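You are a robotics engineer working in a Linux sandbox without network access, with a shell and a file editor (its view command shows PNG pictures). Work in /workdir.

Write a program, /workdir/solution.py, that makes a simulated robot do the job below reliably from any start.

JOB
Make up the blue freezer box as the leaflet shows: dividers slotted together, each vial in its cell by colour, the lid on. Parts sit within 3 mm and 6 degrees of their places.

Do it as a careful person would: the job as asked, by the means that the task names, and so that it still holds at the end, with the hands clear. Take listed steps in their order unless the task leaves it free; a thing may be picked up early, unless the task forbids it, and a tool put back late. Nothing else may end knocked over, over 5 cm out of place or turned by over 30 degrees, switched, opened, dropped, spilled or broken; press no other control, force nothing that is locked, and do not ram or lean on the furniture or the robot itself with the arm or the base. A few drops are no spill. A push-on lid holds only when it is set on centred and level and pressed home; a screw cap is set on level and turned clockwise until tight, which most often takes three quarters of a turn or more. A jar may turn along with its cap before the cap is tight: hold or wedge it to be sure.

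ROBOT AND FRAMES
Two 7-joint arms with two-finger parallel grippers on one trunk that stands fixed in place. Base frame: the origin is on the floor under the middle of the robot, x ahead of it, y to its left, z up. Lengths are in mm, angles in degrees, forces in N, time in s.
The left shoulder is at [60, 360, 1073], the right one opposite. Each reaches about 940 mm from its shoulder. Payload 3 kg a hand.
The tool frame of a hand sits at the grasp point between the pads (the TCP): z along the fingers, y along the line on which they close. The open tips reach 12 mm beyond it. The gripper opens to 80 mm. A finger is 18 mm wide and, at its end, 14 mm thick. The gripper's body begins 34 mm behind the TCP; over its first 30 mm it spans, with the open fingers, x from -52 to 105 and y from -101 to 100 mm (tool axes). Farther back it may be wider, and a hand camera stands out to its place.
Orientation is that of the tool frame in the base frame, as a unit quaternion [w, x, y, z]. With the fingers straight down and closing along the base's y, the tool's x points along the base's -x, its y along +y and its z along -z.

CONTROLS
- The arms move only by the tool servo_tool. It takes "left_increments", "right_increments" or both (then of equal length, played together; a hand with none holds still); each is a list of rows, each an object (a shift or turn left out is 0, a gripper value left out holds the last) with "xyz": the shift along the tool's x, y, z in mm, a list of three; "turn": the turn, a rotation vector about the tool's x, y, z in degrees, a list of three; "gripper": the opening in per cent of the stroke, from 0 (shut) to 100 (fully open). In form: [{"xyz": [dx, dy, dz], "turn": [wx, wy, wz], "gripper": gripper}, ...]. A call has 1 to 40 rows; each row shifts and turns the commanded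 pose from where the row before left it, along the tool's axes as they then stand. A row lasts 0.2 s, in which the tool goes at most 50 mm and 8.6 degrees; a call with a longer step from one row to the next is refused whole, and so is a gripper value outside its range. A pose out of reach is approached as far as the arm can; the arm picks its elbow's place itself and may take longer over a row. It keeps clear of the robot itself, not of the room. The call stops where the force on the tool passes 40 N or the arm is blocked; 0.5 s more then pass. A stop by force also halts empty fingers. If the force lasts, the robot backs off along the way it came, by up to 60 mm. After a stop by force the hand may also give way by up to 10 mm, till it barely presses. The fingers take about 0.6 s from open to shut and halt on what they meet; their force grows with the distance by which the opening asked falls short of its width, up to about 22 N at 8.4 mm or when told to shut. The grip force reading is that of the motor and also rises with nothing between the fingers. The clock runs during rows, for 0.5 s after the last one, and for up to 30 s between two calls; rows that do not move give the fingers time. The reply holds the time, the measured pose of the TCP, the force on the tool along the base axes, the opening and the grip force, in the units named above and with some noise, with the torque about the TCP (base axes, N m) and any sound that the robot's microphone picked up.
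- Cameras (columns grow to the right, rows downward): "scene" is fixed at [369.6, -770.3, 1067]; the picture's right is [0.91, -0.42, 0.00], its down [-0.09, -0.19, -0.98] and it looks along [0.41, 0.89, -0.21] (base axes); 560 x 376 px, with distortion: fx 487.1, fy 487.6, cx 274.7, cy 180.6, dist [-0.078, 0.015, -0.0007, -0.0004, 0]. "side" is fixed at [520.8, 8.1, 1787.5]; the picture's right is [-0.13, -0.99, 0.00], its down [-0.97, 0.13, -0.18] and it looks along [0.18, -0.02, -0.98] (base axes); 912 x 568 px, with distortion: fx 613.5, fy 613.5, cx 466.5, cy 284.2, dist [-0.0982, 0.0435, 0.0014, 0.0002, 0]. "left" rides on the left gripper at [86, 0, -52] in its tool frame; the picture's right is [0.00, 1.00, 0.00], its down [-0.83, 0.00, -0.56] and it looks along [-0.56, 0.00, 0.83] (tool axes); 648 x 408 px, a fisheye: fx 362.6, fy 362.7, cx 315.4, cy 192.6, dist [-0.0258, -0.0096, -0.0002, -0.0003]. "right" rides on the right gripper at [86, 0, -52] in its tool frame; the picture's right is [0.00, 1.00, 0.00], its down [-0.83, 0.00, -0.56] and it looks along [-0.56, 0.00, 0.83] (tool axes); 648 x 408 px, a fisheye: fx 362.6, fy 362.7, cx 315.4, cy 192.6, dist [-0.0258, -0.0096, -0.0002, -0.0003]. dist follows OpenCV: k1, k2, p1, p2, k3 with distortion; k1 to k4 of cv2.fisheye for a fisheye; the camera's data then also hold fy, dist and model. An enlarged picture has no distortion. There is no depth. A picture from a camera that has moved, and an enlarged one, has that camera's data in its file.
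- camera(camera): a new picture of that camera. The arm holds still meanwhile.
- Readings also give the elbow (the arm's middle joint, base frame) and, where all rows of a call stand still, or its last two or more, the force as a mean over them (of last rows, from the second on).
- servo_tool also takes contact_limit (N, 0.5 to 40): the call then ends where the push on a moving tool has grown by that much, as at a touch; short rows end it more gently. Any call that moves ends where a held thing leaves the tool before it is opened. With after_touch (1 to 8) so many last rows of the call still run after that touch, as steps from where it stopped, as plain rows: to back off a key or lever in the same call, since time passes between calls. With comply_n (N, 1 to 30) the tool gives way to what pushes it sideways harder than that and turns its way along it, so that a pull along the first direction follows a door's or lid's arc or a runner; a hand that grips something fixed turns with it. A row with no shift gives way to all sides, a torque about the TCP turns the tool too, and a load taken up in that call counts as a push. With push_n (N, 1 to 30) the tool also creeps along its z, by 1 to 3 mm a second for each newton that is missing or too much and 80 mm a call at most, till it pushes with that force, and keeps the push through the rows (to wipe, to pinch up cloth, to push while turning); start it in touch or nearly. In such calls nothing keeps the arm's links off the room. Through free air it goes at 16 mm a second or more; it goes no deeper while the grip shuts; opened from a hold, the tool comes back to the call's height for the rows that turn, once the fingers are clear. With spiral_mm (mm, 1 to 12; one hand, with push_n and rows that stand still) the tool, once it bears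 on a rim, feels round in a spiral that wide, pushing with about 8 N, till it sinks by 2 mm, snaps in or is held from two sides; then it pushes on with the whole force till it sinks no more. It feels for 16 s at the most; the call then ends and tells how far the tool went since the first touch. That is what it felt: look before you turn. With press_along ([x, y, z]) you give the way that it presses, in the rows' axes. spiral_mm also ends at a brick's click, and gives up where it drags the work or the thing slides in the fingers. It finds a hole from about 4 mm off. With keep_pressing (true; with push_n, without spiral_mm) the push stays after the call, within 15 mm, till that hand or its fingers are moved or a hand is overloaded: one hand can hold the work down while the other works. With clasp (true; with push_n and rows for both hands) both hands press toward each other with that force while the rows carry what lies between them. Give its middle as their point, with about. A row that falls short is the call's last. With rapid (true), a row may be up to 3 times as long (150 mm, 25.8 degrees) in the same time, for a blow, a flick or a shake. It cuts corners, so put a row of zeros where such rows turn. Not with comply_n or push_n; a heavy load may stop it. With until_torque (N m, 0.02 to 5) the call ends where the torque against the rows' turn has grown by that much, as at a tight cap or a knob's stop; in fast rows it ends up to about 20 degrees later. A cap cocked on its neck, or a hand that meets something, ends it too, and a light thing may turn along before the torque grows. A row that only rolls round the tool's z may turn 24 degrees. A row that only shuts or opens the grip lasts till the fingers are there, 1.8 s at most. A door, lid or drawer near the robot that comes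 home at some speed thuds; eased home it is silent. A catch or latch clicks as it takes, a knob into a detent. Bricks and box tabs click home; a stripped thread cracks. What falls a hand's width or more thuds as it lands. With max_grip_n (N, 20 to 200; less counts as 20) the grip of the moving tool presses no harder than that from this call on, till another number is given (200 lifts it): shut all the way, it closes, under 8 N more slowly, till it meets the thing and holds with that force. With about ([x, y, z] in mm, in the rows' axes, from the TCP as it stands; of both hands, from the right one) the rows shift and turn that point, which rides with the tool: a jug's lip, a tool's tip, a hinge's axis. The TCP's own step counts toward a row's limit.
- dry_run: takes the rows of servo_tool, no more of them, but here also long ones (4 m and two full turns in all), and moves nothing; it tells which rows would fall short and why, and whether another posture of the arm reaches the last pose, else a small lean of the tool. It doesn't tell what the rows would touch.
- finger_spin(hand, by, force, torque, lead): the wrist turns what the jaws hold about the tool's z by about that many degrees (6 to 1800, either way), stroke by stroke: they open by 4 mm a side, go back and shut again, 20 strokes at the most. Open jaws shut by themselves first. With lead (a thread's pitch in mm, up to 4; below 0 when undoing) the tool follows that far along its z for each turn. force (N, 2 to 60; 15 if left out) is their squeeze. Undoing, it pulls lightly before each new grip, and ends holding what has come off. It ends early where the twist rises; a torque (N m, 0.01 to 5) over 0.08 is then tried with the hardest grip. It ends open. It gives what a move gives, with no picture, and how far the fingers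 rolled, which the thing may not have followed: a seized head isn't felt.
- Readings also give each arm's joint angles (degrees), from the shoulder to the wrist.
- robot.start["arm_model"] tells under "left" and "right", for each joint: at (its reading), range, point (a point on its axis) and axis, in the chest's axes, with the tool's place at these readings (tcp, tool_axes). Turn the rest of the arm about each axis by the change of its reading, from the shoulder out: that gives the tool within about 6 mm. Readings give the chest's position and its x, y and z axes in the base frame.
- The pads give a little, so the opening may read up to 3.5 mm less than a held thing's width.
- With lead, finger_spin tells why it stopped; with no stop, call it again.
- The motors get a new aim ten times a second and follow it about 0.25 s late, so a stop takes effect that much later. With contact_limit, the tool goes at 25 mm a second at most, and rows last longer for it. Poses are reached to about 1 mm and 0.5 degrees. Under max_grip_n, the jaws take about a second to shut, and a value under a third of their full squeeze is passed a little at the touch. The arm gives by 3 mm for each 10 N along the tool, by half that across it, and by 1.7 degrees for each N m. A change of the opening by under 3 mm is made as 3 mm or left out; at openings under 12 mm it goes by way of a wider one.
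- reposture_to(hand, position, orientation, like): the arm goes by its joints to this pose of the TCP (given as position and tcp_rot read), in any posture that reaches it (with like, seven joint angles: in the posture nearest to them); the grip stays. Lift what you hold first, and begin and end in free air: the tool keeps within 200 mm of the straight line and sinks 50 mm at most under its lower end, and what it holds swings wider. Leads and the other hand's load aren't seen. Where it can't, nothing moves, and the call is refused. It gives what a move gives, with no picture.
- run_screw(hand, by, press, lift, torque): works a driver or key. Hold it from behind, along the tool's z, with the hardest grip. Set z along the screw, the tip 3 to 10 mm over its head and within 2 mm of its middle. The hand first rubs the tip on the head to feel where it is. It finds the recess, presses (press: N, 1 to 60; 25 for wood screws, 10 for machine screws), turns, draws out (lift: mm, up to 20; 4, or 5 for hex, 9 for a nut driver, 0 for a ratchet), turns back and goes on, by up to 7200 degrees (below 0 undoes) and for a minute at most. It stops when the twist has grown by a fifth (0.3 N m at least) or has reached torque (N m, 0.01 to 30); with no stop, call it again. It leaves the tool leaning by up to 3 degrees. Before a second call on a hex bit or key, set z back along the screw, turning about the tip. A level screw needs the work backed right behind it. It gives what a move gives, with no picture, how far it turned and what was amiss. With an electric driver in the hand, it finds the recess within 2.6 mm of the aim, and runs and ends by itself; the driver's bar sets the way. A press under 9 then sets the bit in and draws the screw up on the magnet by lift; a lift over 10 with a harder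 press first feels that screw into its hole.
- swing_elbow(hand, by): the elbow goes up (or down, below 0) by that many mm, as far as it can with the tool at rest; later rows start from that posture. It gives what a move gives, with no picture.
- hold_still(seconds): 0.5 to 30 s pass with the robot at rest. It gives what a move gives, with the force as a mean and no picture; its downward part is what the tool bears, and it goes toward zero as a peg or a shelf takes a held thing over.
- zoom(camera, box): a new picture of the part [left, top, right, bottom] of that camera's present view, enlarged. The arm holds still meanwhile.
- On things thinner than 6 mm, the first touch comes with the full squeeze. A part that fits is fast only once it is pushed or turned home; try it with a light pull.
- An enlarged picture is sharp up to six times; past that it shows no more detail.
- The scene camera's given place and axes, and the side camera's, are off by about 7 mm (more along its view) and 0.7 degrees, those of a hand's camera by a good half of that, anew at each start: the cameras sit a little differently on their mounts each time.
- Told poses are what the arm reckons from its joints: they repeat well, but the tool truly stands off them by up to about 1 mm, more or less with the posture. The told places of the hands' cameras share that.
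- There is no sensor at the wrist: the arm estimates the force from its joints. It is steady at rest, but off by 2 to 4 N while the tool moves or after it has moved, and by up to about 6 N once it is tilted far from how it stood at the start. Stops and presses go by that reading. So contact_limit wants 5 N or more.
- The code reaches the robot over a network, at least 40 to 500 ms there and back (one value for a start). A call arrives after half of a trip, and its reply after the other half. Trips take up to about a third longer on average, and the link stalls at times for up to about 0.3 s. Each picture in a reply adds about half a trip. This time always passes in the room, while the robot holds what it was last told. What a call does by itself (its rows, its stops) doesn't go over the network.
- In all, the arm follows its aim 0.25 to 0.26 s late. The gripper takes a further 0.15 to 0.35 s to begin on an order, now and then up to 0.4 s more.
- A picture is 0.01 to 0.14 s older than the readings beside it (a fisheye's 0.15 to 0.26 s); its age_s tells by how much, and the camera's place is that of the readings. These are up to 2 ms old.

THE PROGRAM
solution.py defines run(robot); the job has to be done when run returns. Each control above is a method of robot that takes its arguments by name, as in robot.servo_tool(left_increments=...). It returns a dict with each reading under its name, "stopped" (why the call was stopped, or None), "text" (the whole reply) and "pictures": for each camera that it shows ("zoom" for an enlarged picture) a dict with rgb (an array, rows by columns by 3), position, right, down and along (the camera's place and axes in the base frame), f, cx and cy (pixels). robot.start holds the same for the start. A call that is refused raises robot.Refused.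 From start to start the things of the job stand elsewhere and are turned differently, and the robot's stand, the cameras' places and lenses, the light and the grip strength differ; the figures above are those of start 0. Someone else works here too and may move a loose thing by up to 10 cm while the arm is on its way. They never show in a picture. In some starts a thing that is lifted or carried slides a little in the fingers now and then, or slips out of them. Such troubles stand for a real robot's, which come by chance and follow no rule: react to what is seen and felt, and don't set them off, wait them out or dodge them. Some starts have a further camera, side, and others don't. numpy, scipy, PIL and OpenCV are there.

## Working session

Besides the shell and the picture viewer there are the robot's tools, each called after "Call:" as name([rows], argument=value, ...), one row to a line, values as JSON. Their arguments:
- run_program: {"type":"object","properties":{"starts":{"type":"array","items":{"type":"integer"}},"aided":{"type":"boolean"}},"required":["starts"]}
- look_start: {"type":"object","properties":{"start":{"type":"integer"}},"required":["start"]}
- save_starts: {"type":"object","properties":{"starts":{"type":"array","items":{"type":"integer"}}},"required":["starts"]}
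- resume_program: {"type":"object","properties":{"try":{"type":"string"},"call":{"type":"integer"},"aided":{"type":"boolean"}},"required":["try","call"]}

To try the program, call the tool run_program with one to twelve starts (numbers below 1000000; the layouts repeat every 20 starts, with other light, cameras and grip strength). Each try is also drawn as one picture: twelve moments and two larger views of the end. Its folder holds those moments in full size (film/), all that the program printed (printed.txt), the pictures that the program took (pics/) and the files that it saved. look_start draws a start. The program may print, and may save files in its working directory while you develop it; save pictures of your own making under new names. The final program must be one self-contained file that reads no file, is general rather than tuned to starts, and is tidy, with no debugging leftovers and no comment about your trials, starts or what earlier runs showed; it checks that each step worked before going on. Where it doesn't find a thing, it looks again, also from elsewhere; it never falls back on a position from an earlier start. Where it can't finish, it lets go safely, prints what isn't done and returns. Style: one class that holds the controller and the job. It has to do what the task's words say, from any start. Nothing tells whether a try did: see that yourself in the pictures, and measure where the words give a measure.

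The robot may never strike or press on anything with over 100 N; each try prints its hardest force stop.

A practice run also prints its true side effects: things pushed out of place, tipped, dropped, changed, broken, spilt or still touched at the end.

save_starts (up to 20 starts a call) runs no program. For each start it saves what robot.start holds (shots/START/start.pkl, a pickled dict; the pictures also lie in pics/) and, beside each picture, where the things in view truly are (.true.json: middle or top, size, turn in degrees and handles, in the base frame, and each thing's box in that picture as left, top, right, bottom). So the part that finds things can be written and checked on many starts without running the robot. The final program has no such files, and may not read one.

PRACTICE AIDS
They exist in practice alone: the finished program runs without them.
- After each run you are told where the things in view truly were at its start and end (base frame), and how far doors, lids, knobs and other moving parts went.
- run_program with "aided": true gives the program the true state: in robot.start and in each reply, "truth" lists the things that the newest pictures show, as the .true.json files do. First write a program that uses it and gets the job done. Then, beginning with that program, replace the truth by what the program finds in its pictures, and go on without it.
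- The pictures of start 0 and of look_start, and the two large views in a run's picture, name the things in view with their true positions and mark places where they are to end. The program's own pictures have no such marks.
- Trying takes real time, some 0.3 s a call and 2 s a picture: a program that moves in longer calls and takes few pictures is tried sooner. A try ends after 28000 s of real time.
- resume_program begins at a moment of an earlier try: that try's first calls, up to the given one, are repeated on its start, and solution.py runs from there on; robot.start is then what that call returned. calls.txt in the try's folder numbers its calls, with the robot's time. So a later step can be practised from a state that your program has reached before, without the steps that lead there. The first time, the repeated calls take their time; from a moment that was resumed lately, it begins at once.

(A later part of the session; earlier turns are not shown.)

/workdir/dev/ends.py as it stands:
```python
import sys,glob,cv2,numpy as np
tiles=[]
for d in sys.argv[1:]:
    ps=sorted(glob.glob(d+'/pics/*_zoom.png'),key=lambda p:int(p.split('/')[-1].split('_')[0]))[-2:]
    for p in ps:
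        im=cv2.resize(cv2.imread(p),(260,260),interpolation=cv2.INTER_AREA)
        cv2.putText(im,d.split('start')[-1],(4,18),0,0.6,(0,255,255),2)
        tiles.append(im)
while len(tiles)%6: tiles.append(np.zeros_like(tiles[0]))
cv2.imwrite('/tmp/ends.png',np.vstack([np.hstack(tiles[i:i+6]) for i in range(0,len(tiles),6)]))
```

Call:
run_program(starts=[432,433,434,435,436,437,438,439,440,441,442,443], aided=false)

```text
start 432: the program ran to its end; ended at 725 s after 551 calls; force stops 0; side effects: none; picture: runs/043_start432/film.png
truly, at the start (base frame, mm): long divider middle [780.0, 385.0, 770.0], turned -90.0 degrees; long divider middle [818.0, 385.0, 770.0], turned -90.0 degrees; short divider middle [698.0, 430.0, 770.0], turned -90.0 degrees; short divider middle [698.0, 340.0, 770.0], turned -90.0 degrees; short divider middle [738.0, 430.0, 770.0], turned -90.0 degrees; short divider middle [738.0, 340.0, 770.0], turned -90.0 degrees; red vial middle [682.0, -20.0, 781.0], turned -90.0 degrees; yellow vial middle [682.0, -60.0, 781.0], turned -90.0 degrees; purple vial middle [682.0, -100.0, 781.0], turned -90.0 degrees; green vial middle [682.0, -140.0, 781.0], turned -90.0 degrees; purple vial middle [744.0, 23.0, 771.0], turned -131.0 degrees; red vial middle [720.0, -80.0, 781.0], turned -90.0 degrees; yellow vial middle [720.0, -120.0, 781.0], turned -90.0 degrees; box lid middle [800.0, -80.0, 783.0], turned -90.0 degrees; vial board middle [748.0, -80.0, 755.0], turned -90.0 degrees; divider board middle [748.0, 385.0, 751.0], turned -90.0 degrees
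truly, at the end (base frame, mm): long divider middle [757.0, 150.0, 782.0], turned 90.0 degrees; long divider middle [780.0, 151.0, 782.0], turned 90.0 degrees; short divider middle [769.0, 139.0, 782.0], turned 180.0 degrees; short divider middle [768.0, 117.0, 782.0], turned 0.0 degrees; short divider middle [769.0, 162.0, 782.0], turned -180.0 degrees; short divider middle [769.0, 184.0, 782.0], turned 0.0 degrees; red vial middle [791.0, 173.0, 793.0], turned -66.0 degrees; yellow vial middle [769.0, 196.0, 793.0], turned -84.0 degrees; purple vial middle [746.0, 173.0, 793.0], turned -59.0 degrees; green vial middle [769.0, 151.0, 793.0], turned -31.0 degrees; purple vial middle [792.0, 128.0, 793.0], turned -140.0 degrees; red vial middle [747.0, 128.0, 793.0], turned -52.0 degrees; yellow vial middle [769.0, 106.0, 793.0], turned -29.0 degrees; box lid middle [769.0, 151.0, 811.0], turned -90.0 degrees
The freezer box is made up.

start 433: the program ran to its end; ended at 817 s after 551 calls; force stops 0; side effects: none; picture: runs/043_start433/film.png
truly, at the start (base frame, mm): long divider middle [699.0, 234.0, 770.0], turned -82.0 degrees; long divider middle [736.0, 239.0, 770.0], turned -82.0 degrees; short divider middle [611.0, 267.0, 770.0], turned -82.0 degrees; short divider middle [623.0, 178.0, 770.0], turned -82.0 degrees; short divider middle [651.0, 273.0, 770.0], turned -82.0 degrees; short divider middle [663.0, 183.0, 770.0], turned -82.0 degrees; red vial middle [588.0, -129.0, 771.0], turned -111.0 degrees; yellow vial middle [582.0, -210.0, 781.0], turned -90.0 degrees; purple vial middle [582.0, -250.0, 781.0], turned -90.0 degrees; green vial middle [516.0, -273.0, 748.0], turned -91.0 degrees; purple vial middle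 [633.0, -129.0, 771.0], turned -114.0 degrees; red vial middle [620.0, -230.0, 781.0], turned -90.0 degrees; yellow vial middle [644.0, -328.0, 771.0], turned 108.0 degrees; box lid middle [716.0, -242.0, 783.0], turned -161.0 degrees; vial board middle [648.0, -230.0, 755.0], turned -90.0 degrees; divider board middle [667.0, 229.0, 751.0], turned -82.0 degrees
truly, at the end (base frame, mm): long divider middle [680.0, 0.0, 782.0], turned -90.0 degrees; long divider middle [658.0, 0.0, 782.0], turned -90.0 degrees; short divider middle [668.0, -33.0, 782.0], turned 0.0 degrees; short divider middle [668.0, -11.0, 782.0], turned 0.0 degrees; short divider middle [668.0, 34.0, 782.0], turned 0.0 degrees; short divider middle [668.0, 11.0, 782.0], turned 0.0 degrees; red vial middle [647.0, -21.0, 793.0], turned -156.0 degrees; yellow vial middle [669.0, -44.0, 793.0], turned -101.0 degrees; purple vial middle [647.0, 22.0, 793.0], turned -10.0 degrees; green vial middle [668.0, 1.0, 793.0], turned 102.0 degrees; purple vial middle [691.0, -22.0, 793.0], turned -108.0 degrees; red vial middle [690.0, 22.0, 793.0], turned -72.0 degrees; yellow vial middle [668.0, 46.0, 793.0], turned 77.0 degrees; box lid middle [669.0, 0.0, 811.0], turned -90.0 degrees; vial board middle [648.0, -230.0, 755.0], turned -90.0 degrees; divider board middle [667.0, 229.0, 751.0], turned -82.0 degrees
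The freezer box is made up.

start 434: the program ran to its end; ended at 975 s after 549 calls; force stops 0; side effects: none; picture: runs/043_start434/film.png
truly, at the start (base frame, mm): long divider middle [701.0, 236.0, 770.0], turned -80.0 degrees; long divider middle [739.0, 242.0, 770.0], turned -80.0 degrees; short divider middle [613.0, 265.0, 770.0], turned -80.0 degrees; short divider middle [629.0, 177.0, 770.0], turned -80.0 degrees; short divider middle [652.0, 272.0, 770.0], turned -80.0 degrees; short divider middle [668.0, 184.0, 770.0], turned -80.0 degrees; red vial middle [649.0, -128.0, 771.0], turned -141.0 degrees; yellow vial middle [630.0, -208.0, 781.0], turned -92.0 degrees; purple vial middle [629.0, -248.0, 781.0], turned -92.0 degrees; green vial middle [653.0, -345.0, 748.0], turned 174.0 degrees; purple vial middle [669.0, -189.0, 781.0], turned -92.0 degrees; red vial middle [667.0, -229.0, 781.0], turned -92.0 degrees; yellow vial middle [600.0, -305.0, 781.0], turned -45.0 degrees; box lid middle [750.0, -219.0, 783.0], turned 75.0 degrees; vial board middle [695.0, -230.0, 755.0], turned -92.0 degrees; divider board middle [670.0, 230.0, 751.0], turned -80.0 degrees
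truly, at the end (base frame, mm): long divider middle [730.0, 0.0, 782.0], turned -90.0 degrees; long divider middle [708.0, 0.0, 782.0], turned -90.0 degrees; short divider middle [718.0, -34.0, 782.0], turned 0.0 degrees; short divider middle [718.0, -11.0, 782.0], turned 0.0 degrees; short divider middle [606.0, 50.0, 741.0], turned -117.0 degrees; short divider middle [719.0, 11.0, 782.0], turned 0.0 degrees; red vial middle [649.0, -128.0, 771.0], turned -141.0 degrees; yellow vial middle [630.0, -208.0, 781.0], turned -92.0 degrees; purple vial middle [629.0, -248.0, 781.0], turned -92.0 degrees; green vial middle [653.0, -345.0, 748.0], turned 174.0 degrees; purple vial middle [669.0, -189.0, 781.0], turned -92.0 degrees; red vial middle [667.0, -229.0, 781.0], turned -92.0 degrees; yellow vial middle [600.0, -305.0, 781.0], turned -45.0 degrees; box lid middle [750.0, -219.0, 783.0], turned 75.0 degrees; divider board middle [670.0, 230.0, 751.0], turned -80.0 degrees; vial board middle [695.0, -230.0, 755.0], turned -92.0 degrees
Trying again: the short divider slipped from the fingers.
Trying again: the left hand fell short.
Trying again: the left hand fell short.
Trying again: the left hand fell short.
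Trying again: the left hand fell short.
Trying again: the left hand fell short.
Trying again: the left hand fell short.
Trying again: the left hand fell short.
Trying again: the left hand fell short.
Trying again: the left hand fell short.
Trying again: the left hand fell short.
Trying again: the left hand fell short.
Trying again: the left hand fell short.
Trying again: the left hand fell short.
Trying again: the left hand fell short.
Trying again: the left hand fell short.
Trying again: the left hand fell short.
Trying again: the left hand fell short.
Trying again: the left hand fell short.
Trying again: the left hand fell short.
Trying again: the fingers did not get hold of the short divider.
Trying again: the left hand fell short.
Trying again: the fingers did not get hold of the short divider.
Giving up: the short divider would not go in.
Not in place: short divider, red vial, purple vial, green vial, yellow vial, yellow vial, purple vial, red vial, lid.

start 435: the program ran to its end; ended at 810 s after 597 calls; force stops 0; side effects: none; picture: runs/043_start435/film.png
truly, at the start (base frame, mm): long divider middle [680.0, 285.0, 770.0], turned -90.0 degrees; long divider middle [718.0, 285.0, 770.0], turned -90.0 degrees; short divider middle [598.0, 330.0, 770.0], turned -90.0 degrees; short divider middle [598.0, 240.0, 770.0], turned -90.0 degrees; short divider middle [638.0, 330.0, 770.0], turned -90.0 degrees; short divider middle [638.0, 240.0, 770.0], turned -90.0 degrees; red vial middle [582.0, -120.0, 781.0], turned -90.0 degrees; yellow vial middle [582.0, -160.0, 781.0], turned -90.0 degrees; purple vial middle [582.0, -200.0, 781.0], turned -90.0 degrees; green vial middle [582.0, -240.0, 781.0], turned -90.0 degrees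; purple vial middle [622.0, -85.0, 771.0], turned -76.0 degrees; red vial middle [620.0, -180.0, 781.0], turned -90.0 degrees; yellow vial middle [535.0, -217.0, 771.0], turned -76.0 degrees; box lid middle [700.0, -180.0, 783.0], turned -90.0 degrees; divider board middle [648.0, 285.0, 751.0], turned -90.0 degrees; vial board middle [648.0, -180.0, 755.0], turned -90.0 degrees
truly, at the end (base frame, mm): long divider middle [680.0, 50.0, 782.0], turned -90.0 degrees; long divider middle [657.0, 50.0, 782.0], turned -90.0 degrees; short divider middle [669.0, 61.0, 782.0], turned 0.0 degrees; short divider middle [668.0, 84.0, 782.0], turned 0.0 degrees; short divider middle [669.0, 17.0, 782.0], turned 0.0 degrees; short divider middle [669.0, 39.0, 782.0], turned 0.0 degrees; red vial middle [646.0, 28.0, 793.0], turned -26.0 degrees; yellow vial middle [668.0, 5.0, 793.0], turned -96.0 degrees; purple vial middle [691.0, 28.0, 793.0], turned -86.0 degrees; green vial middle [668.0, 50.0, 793.0], turned -100.0 degrees; purple vial middle [647.0, 73.0, 793.0], turned -19.0 degrees; red vial middle [691.0, 72.0, 793.0], turned -80.0 degrees; yellow vial middle [669.0, 95.0, 793.0], turned -61.0 degrees; box lid middle [669.0, 51.0, 811.0], turned -90.0 degrees; divider board middle [648.0, 285.0, 751.0], turned -90.0 degrees; vial board middle [648.0, -180.0, 755.0], turned -90.0 degrees
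Trying again: the short divider slipped from the fingers.
The freezer box is made up.

start 436: the program ran to its end; ended at 779 s after 559 calls; force stops 0; side effects: none; picture: runs/043_start436/film.png
truly, at the start (base frame, mm): long divider middle [614.0, 302.0, 770.0], turned -86.0 degrees; long divider middle [652.0, 305.0, 770.0], turned -86.0 degrees; short divider middle [529.0, 342.0, 770.0], turned -86.0 degrees; short divider middle [535.0, 252.0, 770.0], turned -86.0 degrees; short divider middle [569.0, 344.0, 770.0], turned -86.0 degrees; short divider middle [575.0, 255.0, 770.0], turned -86.0 degrees; red vial middle [534.0, -87.0, 771.0], turned 112.0 degrees; yellow vial middle [542.0, -162.0, 781.0], turned -72.0 degrees; purple vial middle [555.0, -200.0, 781.0], turned -72.0 degrees; green vial middle [541.0, -248.0, 781.0], turned 107.0 degrees; purple vial middle [572.0, -131.0, 781.0], turned -72.0 degrees; red vial middle [585.0, -169.0, 781.0], turned -72.0 degrees; yellow vial middle [597.0, -207.0, 781.0], turned -72.0 degrees; box lid middle [661.0, -144.0, 783.0], turned -72.0 degrees; divider board middle [582.0, 300.0, 751.0], turned -86.0 degrees; vial board middle [611.0, -160.0, 755.0], turned -72.0 degrees
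truly, at the end (base frame, mm): long divider middle [630.0, 50.0, 782.0], turned -90.0 degrees; long divider middle [607.0, 50.0, 782.0], turned -90.0 degrees; short divider middle [619.0, 17.0, 782.0], turned 0.0 degrees; short divider middle [619.0, 39.0, 782.0], turned 0.0 degrees; short divider middle [619.0, 84.0, 782.0], turned 0.0 degrees; short divider middle [619.0, 62.0, 782.0], turned 0.0 degrees; red vial middle [641.0, 72.0, 793.0], turned 124.0 degrees; yellow vial middle [618.0, 95.0, 793.0], turned -58.0 degrees; purple vial middle [597.0, 73.0, 793.0], turned 6.0 degrees; green vial middle [617.0, 51.0, 793.0], turned 100.0 degrees; purple vial middle [641.0, 28.0, 793.0], turned -17.0 degrees; red vial middle [595.0, 28.0, 793.0], turned -7.0 degrees; yellow vial middle [619.0, 7.0, 793.0], turned -18.0 degrees; box lid middle [619.0, 50.0, 811.0], turned -90.0 degrees; divider board middle [582.0, 300.0, 751.0], turned -86.0 degrees; vial board middle [611.0, -160.0, 755.0], turned -72.0 degrees
The freezer box is made up.

start 437: the program ran to its end; ended at 757 s after 540 calls; force stops 0; side effects: none; picture: runs/043_start437/film.png
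truly, at the start (base frame, mm): long divider middle [718.0, 347.0, 770.0], turned -76.0 degrees; long divider middle [754.0, 357.0, 770.0], turned -76.0 degrees; short divider middle [627.0, 371.0, 770.0], turned -76.0 degrees; short divider middle [649.0, 283.0, 770.0], turned -76.0 degrees; short divider middle [666.0, 380.0, 770.0], turned -76.0 degrees; short divider middle [688.0, 293.0, 770.0], turned -76.0 degrees; red vial middle [643.0, -26.0, 771.0], turned 166.0 degrees; yellow vial middle [632.0, -110.0, 781.0], turned -90.0 degrees; purple vial middle [632.0, -150.0, 781.0], turned -90.0 degrees; green vial middle [632.0, -190.0, 781.0], turned -90.0 degrees; purple vial middle [670.0, -90.0, 781.0], turned -90.0 degrees; red vial middle [670.0, -130.0, 781.0], turned -90.0 degrees; yellow vial middle [564.0, -179.0, 748.0], turned -101.0 degrees; box lid middle [750.0, -130.0, 783.0], turned -90.0 degrees; divider board middle [687.0, 339.0, 751.0], turned -76.0 degrees; freezer box middle [718.0, 100.0, 775.0], turned -90.0 degrees
truly, at the end (base frame, mm): long divider middle [730.0, 100.0, 782.0], turned -90.0 degrees; long divider middle [707.0, 100.0, 782.0], turned -90.0 degrees; short divider middle [718.0, 66.0, 782.0], turned 0.0 degrees; short divider middle [719.0, 88.0, 782.0], turned 0.0 degrees; short divider middle [719.0, 133.0, 782.0], turned 0.0 degrees; short divider middle [719.0, 111.0, 782.0], turned 0.0 degrees; red vial middle [741.0, 122.0, 793.0], turned -174.0 degrees; yellow vial middle [718.0, 144.0, 793.0], turned -93.0 degrees; purple vial middle [741.0, 77.0, 793.0], turned -19.0 degrees; green vial middle [720.0, 100.0, 793.0], turned -48.0 degrees; purple vial middle [696.0, 121.0, 793.0], turned -52.0 degrees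; red vial middle [697.0, 77.0, 793.0], turned -57.0 degrees; yellow vial middle [719.0, 55.0, 793.0], turned 42.0 degrees; box lid middle [719.0, 99.0, 811.0], turned -90.0 degrees; divider board middle [687.0, 339.0, 751.0], turned -76.0 degrees
The freezer box is made up.

start 438: the program ran to its end; ended at 907 s after 537 calls; force stops 0; side effects: none; picture: runs/043_start438/film.png
truly, at the start (base frame, mm): long divider middle [832.0, 296.0, 770.0], turned -62.0 degrees; long divider middle [865.0, 313.0, 770.0], turned -62.0 degrees; short divider middle [738.0, 297.0, 770.0], turned -62.0 degrees; short divider middle [780.0, 218.0, 770.0], turned -62.0 degrees; short divider middle [774.0, 316.0, 770.0], turned -62.0 degrees; short divider middle [816.0, 236.0, 770.0], turned -62.0 degrees; red vial middle [732.0, -120.0, 781.0], turned -90.0 degrees; yellow vial middle [732.0, -160.0, 781.0], turned -90.0 degrees; purple vial middle [732.0, -200.0, 781.0], turned -90.0 degrees; green vial middle [688.0, -222.0, 771.0], turned 8.0 degrees; purple vial middle [770.0, -140.0, 781.0], turned -90.0 degrees; red vial middle [770.0, -180.0, 781.0], turned -90.0 degrees; yellow vial middle [770.0, -220.0, 781.0], turned -90.0 degrees; box lid middle [861.0, -162.0, 783.0], turned -81.0 degrees; vial board middle [798.0, -180.0, 755.0], turned -90.0 degrees
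truly, at the end (base frame, mm): long divider middle [829.0, 51.0, 782.0], turned -90.0 degrees; long divider middle [807.0, 51.0, 782.0], turned -90.0 degrees; short divider middle [818.0, 40.0, 782.0], turned 0.0 degrees; short divider middle [818.0, 62.0, 782.0], turned 0.0 degrees; short divider middle [818.0, 17.0, 782.0], turned 0.0 degrees; short divider middle [818.0, 85.0, 782.0], turned 0.0 degrees; red vial middle [840.0, 73.0, 793.0], turned -56.0 degrees; yellow vial middle [819.0, 96.0, 793.0], turned -77.0 degrees; purple vial middle [841.0, 29.0, 793.0], turned -118.0 degrees; green vial middle [819.0, 51.0, 793.0], turned 51.0 degrees; purple vial middle [795.0, 73.0, 793.0], turned -149.0 degrees; red vial middle [796.0, 29.0, 793.0], turned -101.0 degrees; yellow vial middle [819.0, 7.0, 793.0], turned -109.0 degrees; box lid middle [818.0, 52.0, 811.0], turned -90.0 degrees
The freezer box is made up.

start 439: the program ran to its end; ended at 887 s after 546 calls; force stops 0; side effects: none; picture: runs/043_start439/film.png
truly, at the start (base frame, mm): long divider middle [716.0, 337.0, 770.0], turned -77.0 degrees; long divider middle [753.0, 346.0, 770.0], turned -77.0 degrees; short divider middle [626.0, 362.0, 770.0], turned -77.0 degrees; short divider middle [646.0, 275.0, 770.0], turned -77.0 degrees; short divider middle [664.0, 371.0, 770.0], turned -77.0 degrees; short divider middle [685.0, 284.0, 770.0], turned -77.0 degrees; red vial middle [637.0, -36.0, 781.0], turned -94.0 degrees; yellow vial middle [635.0, -76.0, 781.0], turned -94.0 degrees; purple vial middle [632.0, -116.0, 781.0], turned -94.0 degrees; green vial middle [666.0, -219.0, 748.0], turned -4.0 degrees; purple vial middle [674.0, -58.0, 781.0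], turned -94.0 degrees; red vial middle [671.0, -98.0, 781.0], turned -94.0 degrees; yellow vial middle [608.0, -151.0, 781.0], turned 157.0 degrees; box lid middle [763.0, -78.0, 783.0], turned -111.0 degrees; divider board middle [685.0, 330.0, 751.0], turned -77.0 degrees; vial board middle [699.0, -100.0, 755.0], turned -94.0 degrees
truly, at the end (base frame, mm): long divider middle [728.0, 100.0, 782.0], turned -90.0 degrees; long divider middle [706.0, 100.0, 782.0], turned -90.0 degrees; short divider middle [717.0, 67.0, 782.0], turned 0.0 degrees; short divider middle [717.0, 89.0, 782.0], turned 0.0 degrees; short divider middle [717.0, 134.0, 782.0], turned 0.0 degrees; short divider middle [717.0, 111.0, 782.0], turned 0.0 degrees; red vial middle [740.0, 122.0, 793.0], turned -55.0 degrees; yellow vial middle [718.0, 55.0, 793.0], turned -39.0 degrees; purple vial middle [741.0, 77.0, 793.0], turned -21.0 degrees; green vial middle [717.0, 101.0, 793.0], turned 79.0 degrees; purple vial middle [694.0, 122.0, 793.0], turned -42.0 degrees; red vial middle [694.0, 77.0, 793.0], turned -61.0 degrees; yellow vial middle [718.0, 145.0, 793.0], turned 173.0 degrees; box lid middle [717.0, 100.0, 811.0], turned -90.0 degrees; divider board middle [685.0, 330.0, 751.0], turned -77.0 degrees
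The freezer box is made up.

start 440: the program ran to its end; ended at 805 s after 551 calls; force stops 0; side effects: none; picture: runs/043_start440/film.png
truly, at the start (base frame, mm): long divider middle [762.0, 241.0, 770.0], turned -94.0 degrees; long divider middle [800.0, 239.0, 770.0], turned -94.0 degrees; short divider middle [683.0, 292.0, 770.0], turned -94.0 degrees; short divider middle [677.0, 202.0, 770.0], turned -94.0 degrees; short divider middle [723.0, 289.0, 770.0], turned -94.0 degrees; short divider middle [717.0, 199.0, 770.0], turned -94.0 degrees; red vial middle [687.0, -163.0, 781.0], turned -88.0 degrees; yellow vial middle [689.0, -203.0, 781.0], turned -88.0 degrees; purple vial middle [690.0, -243.0, 781.0], turned -88.0 degrees; green vial middle [648.0, -262.0, 771.0], turned 117.0 degrees; purple vial middle [726.0, -182.0, 781.0], turned -88.0 degrees; red vial middle [727.0, -222.0, 781.0], turned -88.0 degrees; yellow vial middle [729.0, -262.0, 781.0], turned -88.0 degrees; box lid middle [807.0, -219.0, 783.0], turned -88.0 degrees; divider board middle [730.0, 243.0, 751.0], turned -94.0 degrees; vial board middle [755.0, -221.0, 755.0], turned -88.0 degrees
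truly, at the end (base frame, mm): long divider middle [779.0, 1.0, 782.0], turned -90.0 degrees; long divider middle [757.0, 1.0, 782.0], turned -90.0 degrees; short divider middle [768.0, -33.0, 782.0], turned 0.0 degrees; short divider middle [768.0, -11.0, 782.0], turned 0.0 degrees; short divider middle [768.0, 34.0, 782.0], turned 0.0 degrees; short divider middle [768.0, 12.0, 782.0], turned 0.0 degrees; red vial middle [790.0, 24.0, 793.0], turned -76.0 degrees; yellow vial middle [768.0, 46.0, 793.0], turned -74.0 degrees; purple vial middle [746.0, 24.0, 793.0], turned -15.0 degrees; green vial middle [767.0, 1.0, 793.0], turned 90.0 degrees; purple vial middle [791.0, -21.0, 793.0], turned -109.0 degrees; red vial middle [745.0, -21.0, 793.0], turned -103.0 degrees; yellow vial middle [768.0, -44.0, 793.0], turned -17.0 degrees; box lid middle [767.0, 2.0, 811.0], turned -90.0 degrees
The freezer box is made up.

start 441: the program ran to its end; ended at 747 s after 541 calls; force stops 0; side effects: none; picture: runs/043_start441/film.png
truly, at the start (base frame, mm): long divider middle [616.0, 287.0, 770.0], turned -85.0 degrees; long divider middle [654.0, 291.0, 770.0], turned -85.0 degrees; short divider middle [530.0, 325.0, 770.0], turned -85.0 degrees; short divider middle [538.0, 235.0, 770.0], turned -85.0 degrees; short divider middle [570.0, 328.0, 770.0], turned -85.0 degrees; short divider middle [578.0, 239.0, 770.0], turned -85.0 degrees; red vial middle [546.0, -88.0, 781.0], turned -95.0 degrees; yellow vial middle [543.0, -128.0, 781.0], turned -95.0 degrees; purple vial middle [539.0, -168.0, 781.0], turned -95.0 degrees; green vial middle [535.0, -207.0, 781.0], turned -95.0 degrees; purple vial middle [582.0, -111.0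, 781.0], turned -95.0 degrees; red vial middle [579.0, -151.0, 781.0], turned -95.0 degrees; yellow vial middle [494.0, -189.0, 771.0], turned 150.0 degrees; box lid middle [658.0, -159.0, 783.0], turned -95.0 degrees; divider board middle [584.0, 285.0, 751.0], turned -85.0 degrees; freezer box middle [618.0, 50.0, 775.0], turned -90.0 degrees
truly, at the end (base frame, mm): long divider middle [629.0, 50.0, 782.0], turned -90.0 degrees; long divider middle [607.0, 50.0, 782.0], turned -90.0 degrees; short divider middle [618.0, 17.0, 782.0], turned 0.0 degrees; short divider middle [618.0, 39.0, 782.0], turned 180.0 degrees; short divider middle [618.0, 84.0, 782.0], turned 0.0 degrees; short divider middle [618.0, 61.0, 782.0], turned 0.0 degrees; red vial middle [640.0, 72.0, 793.0], turned -75.0 degrees; yellow vial middle [618.0, 95.0, 793.0], turned -80.0 degrees; purple vial middle [597.0, 72.0, 793.0], turned -23.0 degrees; green vial middle [618.0, 50.0, 793.0], turned -42.0 degrees; purple vial middle [640.0, 27.0, 793.0], turned -101.0 degrees; red vial middle [596.0, 28.0, 793.0], turned -56.0 degrees; yellow vial middle [618.0, 5.0, 793.0], turned 154.0 degrees; box lid middle [618.0, 50.0, 811.0], turned -90.0 degrees; divider board middle [584.0, 285.0, 751.0], turned -85.0 degrees; vial board middle [606.0, -154.0, 755.0], turned -95.0 degrees
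The freezer box is made up.

start 442: the program ran to its end; ended at 726 s after 550 calls; force stops 0; side effects: none; picture: runs/043_start442/film.png
truly, at the start (base frame, mm): long divider middle [701.0, 332.0, 770.0], turned -66.0 degrees; long divider middle [736.0, 347.0, 770.0], turned -66.0 degrees; short divider middle [608.0, 340.0, 770.0], turned -66.0 degrees; short divider middle [645.0, 258.0, 770.0], turned -66.0 degrees; short divider middle [645.0, 356.0, 770.0], turned -66.0 degrees; short divider middle [681.0, 274.0, 770.0], turned -66.0 degrees; red vial middle [632.0, -70.0, 781.0], turned -90.0 degrees; yellow vial middle [632.0, -110.0, 781.0], turned -90.0 degrees; purple vial middle [632.0, -150.0, 781.0], turned -90.0 degrees; green vial middle [597.0, -259.0, 748.0], turned -3.0 degrees; purple vial middle [670.0, -90.0, 781.0], turned -90.0 degrees; red vial middle [670.0, -130.0, 781.0], turned -90.0 degrees; yellow vial middle [670.0, -170.0, 781.0], turned -90.0 degrees; box lid middle [763.0, -147.0, 783.0], turned -21.0 degrees; divider board middle [672.0, 319.0, 751.0], turned -66.0 degrees; vial board middle [698.0, -130.0, 755.0], turned -90.0 degrees
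truly, at the end (base frame, mm): long divider middle [730.0, 100.0, 782.0], turned -90.0 degrees; long divider middle [707.0, 100.0, 782.0], turned -90.0 degrees; short divider middle [719.0, 67.0, 782.0], turned 0.0 degrees; short divider middle [719.0, 89.0, 782.0], turned 0.0 degrees; short divider middle [718.0, 133.0, 782.0], turned 0.0 degrees; short divider middle [718.0, 111.0, 782.0], turned 0.0 degrees; red vial middle [741.0, 123.0, 793.0], turned -66.0 degrees; yellow vial middle [718.0, 144.0, 793.0], turned -86.0 degrees; purple vial middle [696.0, 123.0, 793.0], turned -73.0 degrees; green vial middle [718.0, 100.0, 793.0], turned 11.0 degrees; purple vial middle [741.0, 78.0, 793.0], turned -17.0 degrees; red vial middle [696.0, 79.0, 793.0], turned -104.0 degrees; yellow vial middle [719.0, 56.0, 793.0], turned -122.0 degrees; box lid middle [719.0, 101.0, 811.0], turned 90.0 degrees; divider board middle [672.0, 319.0, 751.0], turned -66.0 degrees
The freezer box is made up.

start 443: the program ran to its end; ended at 973 s after 746 calls; force stops 0; side effects: none; picture: runs/043_start443/film.png
truly, at the start (base frame, mm): long divider middle [815.0, 204.0, 770.0], turned -74.0 degrees; long divider middle [852.0, 214.0, 770.0], turned -74.0 degrees; short divider middle [724.0, 225.0, 770.0], turned -74.0 degrees; short divider middle [748.0, 138.0, 770.0], turned -74.0 degrees; short divider middle [762.0, 236.0, 770.0], turned -74.0 degrees; short divider middle [787.0, 149.0, 770.0], turned -74.0 degrees; red vial middle [732.0, -220.0, 781.0], turned -90.0 degrees; yellow vial middle [732.0, -260.0, 781.0], turned -90.0 degrees; purple vial middle [732.0, -300.0, 781.0], turned -90.0 degrees; green vial middle [689.0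, -350.0, 771.0], turned 121.0 degrees; purple vial middle [730.0, -180.0, 771.0], turned -129.0 degrees; red vial middle [770.0, -280.0, 781.0], turned -90.0 degrees; yellow vial middle [752.0, -374.0, 771.0], turned 96.0 degrees; box lid middle [850.0, -280.0, 783.0], turned -90.0 degrees; vial board middle [798.0, -280.0, 755.0], turned -90.0 degrees; divider board middle [784.0, 195.0, 751.0], turned -74.0 degrees
truly, at the end (base frame, mm): long divider middle [831.0, -49.0, 782.0], turned -90.0 degrees; long divider middle [808.0, -48.0, 782.0], turned -91.0 degrees; short divider middle [819.0, -60.0, 782.0], turned -1.0 degrees; short divider middle [819.0, -38.0, 782.0], turned -1.0 degrees; short divider middle [819.0, -82.0, 782.0], turned 0.0 degrees; short divider middle [819.0, -15.0, 782.0], turned 0.0 degrees; red vial middle [796.0, -71.0, 793.0], turned -13.0 degrees; yellow vial middle [819.0, -94.0, 793.0], turned -113.0 degrees; purple vial middle [841.0, -71.0, 793.0], turned -134.0 degrees; green vial middle [819.0, -48.0, 793.0], turned 119.0 degrees; purple vial middle [797.0, -26.0, 793.0], turned 172.0 degrees; red vial middle [841.0, -27.0, 793.0], turned -73.0 degrees; yellow vial middle [820.0, -4.0, 793.0], turned 81.0 degrees; box lid middle [820.0, -50.0, 811.0], turned -90.0 degrees
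Trying again: the short divider sticks above its seat.
The freezer box is made up.
```

```bash
cd /workdir; python3 dev/ends.py runs/043_start*; ls runs/043_start434; sed -n 150,330p runs/043_start434/calls.txt | cut -c1-200 | tr '\n' ';' | cut -c1-5000; ls runs/043_start434/pics | tail -60 | tr '\n' ' '
```

```text
calls.txt
film
film.png
pics
printed.txt
solution.py
150 237.7 s servo_tool;151 238.9 s hold_still;152 239.1 s zoom;153 239.4 s zoom;154 241.9 s servo_tool;155 243.1 s hold_still;156 243.3 s zoom;157 243.6 s zoom;158 245.8 s servo_tool;159 246.9 s servo_tool;160 248.1 s servo_tool;161 249.3 s servo_tool;162 250.5 s servo_tool;163 251.6 s servo_tool;164 253.5 s servo_tool;165 254.9 s hold_still;166 256.0 s servo_tool;167 257.7 s servo_tool;168 258.8 s servo_tool;169 260.5 s servo_tool;170 262.2 s servo_tool;171 263.4 s hold_still;172 263.6 s zoom;173 263.9 s zoom;174 268.0 s servo_tool;175 269.1 s servo_tool;176 272.1 s reposture_to;177 273.6 s servo_tool;178 274.8 s hold_still;179 275.0 s zoom;180 276.5 s servo_tool;181 279.0 s servo_tool;182 280.3 s servo_tool;183 282.2 s servo_tool;184 283.8 s servo_tool;185 287.5 s servo_tool;186 288.5 s servo_tool;187 289.7 s hold_still;188 289.9 s zoom;189 290.2 s zoom;190 292.4 s servo_tool;191 293.6 s hold_still;192 293.8 s zoom;193 294.1 s zoom;194 295.9 s servo_tool;195 297.0 s servo_tool;196 298.1 s servo_tool;197 299.4 s servo_tool;198 300.5 s servo_tool;199 301.7 s servo_tool;200 303.4 s servo_tool;201 304.8 s hold_still;202 305.9 s servo_tool;203 307.2 s servo_tool;204 308.6 s servo_tool;205 310.1 s hold_still;206 311.6 s servo_tool;207 312.5 s servo_tool;208 313.6 s hold_still;209 313.9 s zoom;210 314.2 s zoom;211 316.1 s servo_tool;212 317.2 s servo_tool;213 318.3 s servo_tool;214 319.6 s servo_tool;215 320.7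 s servo_tool;216 321.8 s servo_tool;217 323.5 s servo_tool;218 324.6 s servo_tool;219 326.1 s servo_tool;220 327.8 s servo_tool;221 329.0 s hold_still;222 329.2 s zoom;223 329.5 s zoom;224 333.1 s reposture_to;225 334.2 s servo_tool;226 335.3 s servo_tool;227 338.5 s reposture_to;228 340.0 s servo_tool;229 341.2 s hold_still;230 341.4 s zoom;231 342.9 s servo_tool;232 345.3 s servo_tool;233 346.6 s servo_tool;234 348.5 s servo_tool;235 350.1 s servo_tool;236 354.4 s servo_tool;237 355.4 s servo_tool;238 356.6 s hold_still;239 356.8 s zoom;240 357.1 s zoom;241 359.3 s servo_tool;242 360.6 s hold_still;243 360.8 s zoom;244 361.1 s zoom;245 363.1 s servo_tool;246 364.2 s servo_tool;247 365.4 s servo_tool;248 366.8 s servo_tool;249 368.0 s servo_tool;250 369.1 s servo_tool;251 370.8 s servo_tool;252 372.0 s servo_tool;253 373.5 s servo_tool;254 375.2 s servo_tool;255 376.4 s hold_still;256 376.6 s zoom;257 376.9 s zoom;258 379.7 s servo_tool;259 380.8 s servo_tool;260 384.0 s reposture_to;261 385.6 s servo_tool;262 386.8 s hold_still;263 386.9 s zoom;264 388.4 s servo_tool;265 390.9 s servo_tool;266 392.4 s servo_tool;267 394.3 s servo_tool;268 395.9 s servo_tool;269 397.2 s servo_tool;270 398.6 s hold_still;271 399.7 s servo_tool;272 401.4 s servo_tool;273 402.9 s reposture_to;274 404.1 s hold_still;275 404.4 s camera;276 406.2 s reposture_to;277 407.4 s hold_still;278 407.5 s camera;279 409.9 s reposture_to;280 411.2 s hold_still;281 411.4 s camera;282 414.5 s reposture_to;283 415.7 s hold_still;284 416.0 s camera;285 444.2 s servo_tool;286 446.1 s reposture_to;287 447.7 s servo_tool;288 448.9 s hold_still;289 449.1 s zoom;290 451.0 s servo_tool;291 451.9 s servo_tool;292 459.7 s servo_tool;293 460.6 s servo_tool;294 461.7 s servo_tool;295 462.9 s reposture_to;296 464.4 s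 servo_tool;297 465.6 s hold_still;298 465.9 s zoom;299 467.7 s servo_tool;300 468.8 s servo_tool;301 476.8 s servo_tool;302 477.7 s servo_tool;303 478.8 s servo_tool;304 479.8 s reposture_to;305 481.3 s servo_tool;306 482.7 s hold_still;307 482.9 s zoom;308 484.8 s servo_tool;309 485.7 s servo_tool;310 493.5 s servo_tool;311 494.4 s servo_tool;312 495.6 s servo_tool;313 496.6 s reposture_to;314 498.1 s servo_tool;315 499.3 s hold_still;316 499.5 s zoom;317 501.4 s servo_tool;318 502.3 s servo_tool;319 510.2 s servo_tool;320 511.2 s servo_tool;321 512.3 s servo_tool;322 513.3 s reposture_to;323 514.8 s servo_tool;324 516.0 s hold_still;325 516.2 s zoom;326 518.1 s servo_tool;327 519.1 s servo_tool;328 527.0 s servo_tool;329 528.1 s servo_tool;330 529.2 s servo_tool;
377_zoom.json 377_zoom.png 386_zoom.json 386_zoom.png 396_zoom.json 396_zoom.png 405_zoom.json 405_zoom.png 415_zoom.json 415_zoom.png 424_zoom.json 424_zoom.png 434_zoom.json 434_zoom.png 443_zoom.json 443_zoom.png 453_zoom.json 453_zoom.png 462_zoom.json 462_zoom.png 472_zoom.json 472_zoom.png 481_zoom.json 481_zoom.png 491_zoom.json 491_zoom.png 500_zoom.json 500_zoom.png 509_zoom.json 509_zoom.png 519_left.json 519_left.png 522_left.json 522_left.png 525_left.json 525_left.png 528_left.json 528_left.png 534_zoom.json 534_zoom.png 543_zoom.json 543_zoom.png 551_left.json 551_left.png 554_left.json 554_left.png 558_left.json 558_left.png 561_left.json 561_left.png 574_left.json 574_left.png 577_left.json 577_left.png 580_left.json 580_left.png 583_left.json 583_left.png 588_zoom.json 588_zoom.png 
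```

View /workdir/runs/043_start434/film.png

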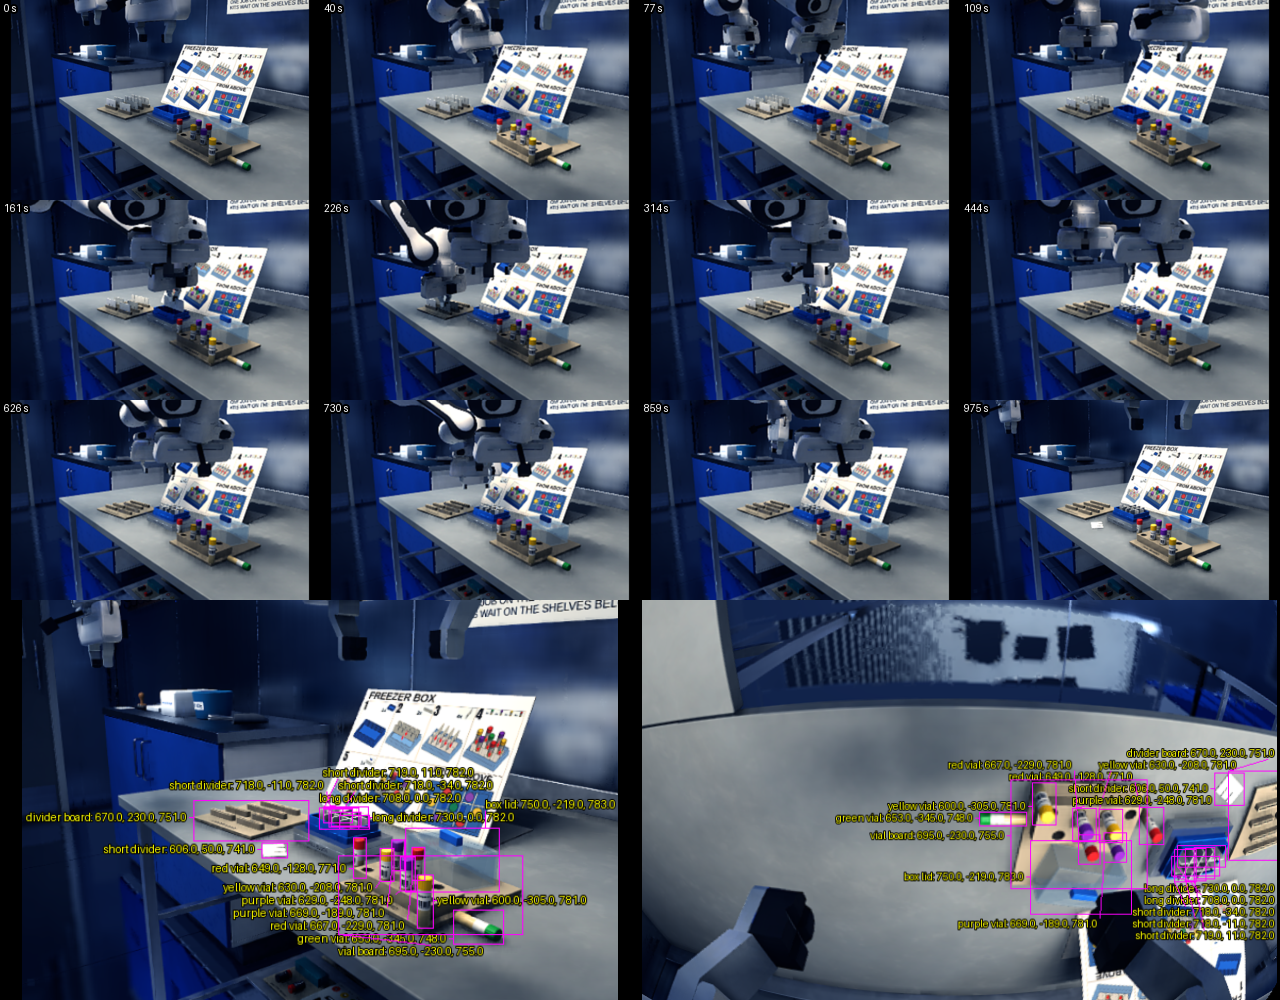

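```bash
cd /workdir; ls runs/043_start434/pics | grep json | tr '\n' ' ' | cut -c1-3000; echo; sed -n 330,549p runs/043_start434/calls.txt | awk '{printf "%s:%s ", $1, substr($4,1,5)}' | cut -c1-2600; echo; cat runs/043_start434/pics/500_zoom.json; grep -n "def aiming" -A14 src/a_core.py; grep -n "^def inverse" -B2 -A42 src/a_core.py; grep -n "^GRASPS" -B45 -A25 src/a_core.py
```

```text
000_left.json 000_right.json 000_scene.json 000_side.json 004_left.json 005_right.json 010_left.json 011_right.json 015_zoom.json 020_zoom.json 024_zoom.json 027_zoom.json 031_zoom.json 035_zoom.json 039_zoom.json 044_zoom.json 048_zoom.json 052_zoom.json 055_zoom.json 059_zoom.json 063_left.json 066_left.json 070_left.json 075_left.json 079_right.json 083_right.json 086_right.json 090_right.json 098_zoom.json 108_zoom.json 109_zoom.json 113_zoom.json 114_zoom.json 124_zoom.json 126_zoom.json 133_zoom.json 143_zoom.json 144_zoom.json 147_zoom.json 148_zoom.json 158_zoom.json 159_zoom.json 166_zoom.json 176_zoom.json 177_zoom.json 181_zoom.json 182_zoom.json 185_zoom.json 186_zoom.json 202_zoom.json 203_zoom.json 210_zoom.json 220_zoom.json 221_zoom.json 224_zoom.json 225_zoom.json 242_zoom.json 244_zoom.json 256_zoom.json 257_zoom.json 265_zoom.json 275_zoom.json 276_zoom.json 279_zoom.json 280_zoom.json 293_zoom.json 294_zoom.json 300_zoom.json 313_left.json 316_left.json 319_left.json 323_left.json 329_zoom.json 338_zoom.json 348_zoom.json 358_zoom.json 367_zoom.json 377_zoom.json 386_zoom.json 396_zoom.json 405_zoom.json 415_zoom.json 424_zoom.json 434_zoom.json 443_zoom.json 453_zoom.json 462_zoom.json 472_zoom.json 481_zoom.json 491_zoom.json 500_zoom.json 509_zoom.json 519_left.json 522_left.json 525_left.json 528_left.json 534_zoom.json 543_zoom.json 551_left.json 554_left.json 558_left.json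 561_left.json 574_left.json 577_left.json 580_left.json 583_left.json 588_zoom.json 

330:servo 331:repos 332:servo 333:hold_ 334:zoom 335:servo 336:servo 337:servo 338:servo 339:servo 340:repos 341:servo 342:hold_ 343:zoom 344:servo 345:servo 346:servo 347:servo 348:servo 349:repos 350:servo 351:hold_ 352:zoom 353:servo 354:servo 355:servo 356:servo 357:servo 358:repos 359:servo 360:hold_ 361:zoom 362:servo 363:servo 364:servo 365:servo 366:servo 367:repos 368:servo 369:hold_ 370:zoom 371:servo 372:servo 373:servo 374:servo 375:servo 376:repos 377:servo 378:hold_ 379:zoom 380:servo 381:servo 382:servo 383:servo 384:servo 385:repos 386:servo 387:hold_ 388:zoom 389:servo 390:servo 391:servo 392:servo 393:servo 394:repos 395:servo 396:hold_ 397:zoom 398:servo 399:servo 400:servo 401:servo 402:servo 403:repos 404:servo 405:hold_ 406:zoom 407:servo 408:servo 409:servo 410:servo 411:servo 412:repos 413:servo 414:hold_ 415:zoom 416:servo 417:servo 418:servo 419:servo 420:servo 421:repos 422:servo 423:hold_ 424:zoom 425:servo 426:servo 427:servo 428:servo 429:servo 430:repos 431:servo 432:hold_ 433:zoom 434:servo 435:servo 436:servo 437:servo 438:servo 439:repos 440:servo 441:hold_ 442:zoom 443:servo 444:servo 445:servo 446:servo 447:servo 448:repos 449:servo 450:hold_ 451:zoom 452:servo 453:servo 454:servo 455:servo 456:servo 457:repos 458:servo 459:hold_ 460:zoom 461:servo 462:servo 463:servo 464:servo 465:servo 466:servo 467:repos 468:hold_ 469:camer 470:repos 471:hold_ 472:camer 473:repos 474:hold_ 475:camer 476:repos 477:hold_ 478:camer 479:servo 480:repos 481:servo 482:hold_ 483:zoom 484:servo 485:servo 486:servo 487:servo 488:servo 489:repos 490:servo 491:hold_ 492:zoom 493:servo 494:servo 495:servo 496:servo 497:servo 498:repos 499:hold_ 500:camer 501:repos 502:hold_ 503:camer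 504:repos 505:hold_ 506:camer 507:repos 508:hold_ 509:camer 510:servo 511:repos 512:servo 513:servo 514:servo 515:servo 516:servo 517:servo 518:servo 519:repos 520:hold_ 521:camer 522:repos 523:hold_ 524:camer 525:repos 526:hold_ 527:camer 528:repos 529:hold_ 530:camer 531:servo 532:repos 533:servo 534:hold_ 535:zoom 536:servo 537:servo 538:servo 539:servo 540:servo 541:servo 542:servo 543:servo 544:servo 545:servo 546:servo 547:servo 548:repos 549:repos 

{"position": [697.0, 40.8, 929.2], "right": [-0.8868, 0.4622, -0.0047], "down": [0.4248, 0.8191, 0.3857], "along": [0.182, 0.34, -0.9227], "f": 1015.0, "cx": 323.6, "cy": 287.3, "age_s": 0.183}876:def aiming(target, distance, heading, slant, roll=0):
877-    """The tool pose whose camera looks at the target, slant degrees off straight down."""
878-    tool = (spin(heading) @ frame(turn=(0, 34.2 - slant, 0)) @ FINGERS_DOWN
879-            @ frame(turn=roll * CAMERA[:3, 2]))
880-    camera = tool @ CAMERA
881-    return frame(target - distance * camera[:3, 2] - camera[:3, 3]) @ tool
825-
826-
827:def inverse(arm, tool):
828-    """Joint angles with the elbow up and room to each limit, or None."""
829-    way = tool[:3, 3] - moved(arm.chest, arm.points[0])
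830-    heading = math.degrees(math.atan2(way[1], way[0])) * arm.axes[0, 2]
831-    rest = np.array([heading, 20, 0, 110, 0, 50, 0.0])
832-    pull = np.array([0.3, 0.05, 1, 0.05, 0.3, 0.05, 0]) ** 2
833-    low, high = arm.limits[:, 0] + 8, arm.limits[:, 1] - 8
834-    low[3] = 36
835-    joints = rest.copy()
836-    pose, _, axes = forward(arm, joints)
837-    joints[6] = math.degrees(math.atan2(np.cross(pose[:3, 1], tool[:3, 1]) @ axes[6],
838-                                        pose[:3, 1] @ tool[:3, 1]))
839-    for count in range(45):
840-        pose, points, axes = forward(arm, joints)
841-        error = np.r_[(tool[:3, 3] - pose[:3, 3]) / 300,
842-                      cv2.Rodrigues(tool[:3, :3] @ pose[:3, :3].T)[0].ravel()]
843-        if count > 14 and norm(error) < 5e-4:
844-            middle = arm.limits[6].mean()
845-            joints[6] = (joints[6] - middle + 180) % 360 - 180 + middle
846-            return joints if low[6] < joints[6] < high[6] else None
847-        gain = np.vstack([np.cross(axes, pose[:3, 3] - points).T / 300, axes.T])
848-        weight = pull * (0.02 if count < 14 else 0)
849-        step = np.linalg.solve(gain.T @ gain + np.diag(weight + 5e-4),
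850-                               gain.T @ error + weight * np.radians(rest - joints))
851-        joints += np.degrees(step) * min(1, 0.4 / (np.abs(step).max() + 1e-9))
852-        joints[:6] = joints[:6].clip(low[:6], high[:6])
853-    return None
854-
855-
856-def arm_balls(arm, joints):
857-    """The centres and radii of balls that wrap the arm and the hand."""
858-    tool, points, axes = forward(arm, joints)
859-    forearm = np.linspace(points[3], points[4], 7)
860-    links = np.vstack([np.linspace(points[0], points[3], 4), forearm,
861-                       forearm[-3:] - np.outer(FOREARM_BULGE, axes[5]),
862-                       np.linspace(points[4], moved(tool, WRIST), 3)[1:]])
863-    return (np.vstack([links, moved(tool, HAND_BALLS[:, :3])]),
864-            np.r_[np.full(len(links), LINK_RADIUS), HAND_BALLS[:, 3]])
865-
866-
867-def links_of(balls):
868-    centres, radii = balls
869-    return centres[radii == LINK_RADIUS], radii[radii == LINK_RADIUS]
346-    tabs = PITCH * np.arange(-(half // PITCH), half // PITCH + 1)
347-    tops = [(frame((x, 0, DIVIDER_HEIGHT)), abs(x) / 15) for x in tabs]
348-    rims = tops + [(frame((x, 0, 0), (0, 180, 0)), 5 + abs(x) / 15) for x in tabs]
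349-    rims += [(frame((s * half, 0, DIVIDER_HEIGHT / 2), (0, s * 90, 0)), 5) for s in (-1, 1)]
350-    spans = [(x, DIVIDER_HEIGHT / 2, 0, DIVIDER_HEIGHT) for x in tabs]
351-    spans += [(0, z, 90, 2 * half) for z in (10, 20, 30) if 2 * half + PLAY < STROKE]
352-    return ([grasp_at(rim, 12, tilt, DIVIDER_THICKNESS, cost)
353-             for rim, cost in rims for tilt in range(-60, 61, 15)]
354-            + [grasp_at(rim, 12, tilt, DIVIDER_THICKNESS, cost, askew=askew)
355-               for rim, cost in tops for tilt in range(-30, 31, 15) for askew in (-8, -4, 4, 8)]
356-            + [grasp_at(frame((x, 0, z), (90, 0, 0)) @ spin(turn + flip), DIVIDER_THICKNESS / 2,
357-                        tilt, width, 7 + abs(tilt) / 8, pinch=True)
358-               for x, z, turn, width in spans for flip in (0, 180)
359-               for tilt in (-24, -12, 0, 12, 24)])
360-
361-
362-def vial_grasps():
363-    """Round the cap from above; or, clear of what it lies on, from one side or by its ends."""
364-    cap = frame(SHAPES["vial"].middle)
365-    return ([grasp_at(cap, 7.5, tilt, 2 * CAP_RADIUS, 0) for tilt in range(-45, 46, 15)]
366-            + [grasp_at(frame((0, 0, z), (0, s * 90, 0)), 5.2, -s * tilt, 2 * radius, cost)
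367-               for z, radius, cost in ((cap[2, 3], CAP_RADIUS, 1), (35, VIAL_RADIUS, 2),
368-                                       (18, VIAL_RADIUS, 3))
369-               for s in (-1, 1) for tilt in (-15, 0, 15, 30, 37.5, 45, 52.5, 60)]
370-            + [grasp_at(frame((0, 0, VIAL_HEIGHT / 2), (0, 90, 0)) @ spin(turn), depth, tilt,
371-                        VIAL_HEIGHT, cost) for depth, cost in ((5.2, 6), (-3, 8))
372-               for turn in (-90, 90) for tilt in (-30, -15, 0, 15, 30)])
373-
374-
375-def lid_grasps():
376-    """By its handle; or, to take it up when it lies on its back, by the rim of a wall."""
377-    holds = [(frame((0, 0, HANDLE_TOP), (0, 0, turn)), width, cost)
378-             for turn, width, cost in ((0, 12, 0), (90, 44, 1))]
379-    holds += [(spin(turn) @ frame((0, s * half, 0), (0, 180, 0)), 2.5, 5)
380-              for turn, half in ((0, 37.75), (90, 60.25)) for s in (-1, 1)]
381-    return [grasp_at(place, 12.5, tilt, width, cost)
382-            for place, width, cost in holds for tilt in range(-60, 61, 15)]
383-
384-
385-def usable(kind, grasps):
386-    return sorted((grasp for grasp in grasps
387-                   if distances(moved(grasp.pose, PALM_POINTS), thing(kind, np.eye(4))).min() > 4),
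388-                  key=lambda grasp: grasp.cost)
389-
390-
391:GRASPS = {kind: usable(kind, grasps) for kind, grasps in zip(
392-    PARTS, [*map(divider_grasps, DIVIDERS), vial_grasps(), lid_grasps()])}
393-
394-
395-# ---------------------------------------------------------------- pictures
396-
397-def make_view(picture):
398-    told = np.eye(4)
399-    u, _, vt = np.linalg.svd(np.array([picture["right"], picture["down"], picture["along"]]).T)
400-    told[:3, :3], told[:3, 3] = u @ vt, picture["position"]
401-    rgb = np.ascontiguousarray(picture["rgb"][..., :3])
402-    return SimpleNamespace(
403-        rgb=rgb, told=told, pose=told, hands=[],
404-        tones=cv2.GaussianBlur(np.sqrt(rgb.astype(np.float32) + 8), (0, 0), 0.7),
405-        focal=np.array([picture["f"], picture.get("fy", picture["f"])]),
406-        centre=np.array([picture["cx"], picture["cy"]]), size=np.array(rgb.shape[1::-1]),
407-        fisheye=picture["dist"] if picture.get("model") == "fisheye" else None)
408-
409-
410-def remounted(view, mount):
411-    """The pose of a hand's view, corrected for how its camera truly sits."""
412-    return view.camera @ mount @ inv(view.camera) @ view.told
413-
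414-
415-def fisheye_gain(view, angle):
416-    return 1 + sum(k * angle ** (2 * n + 2) for n, k in enumerate(view.fisheye))
```

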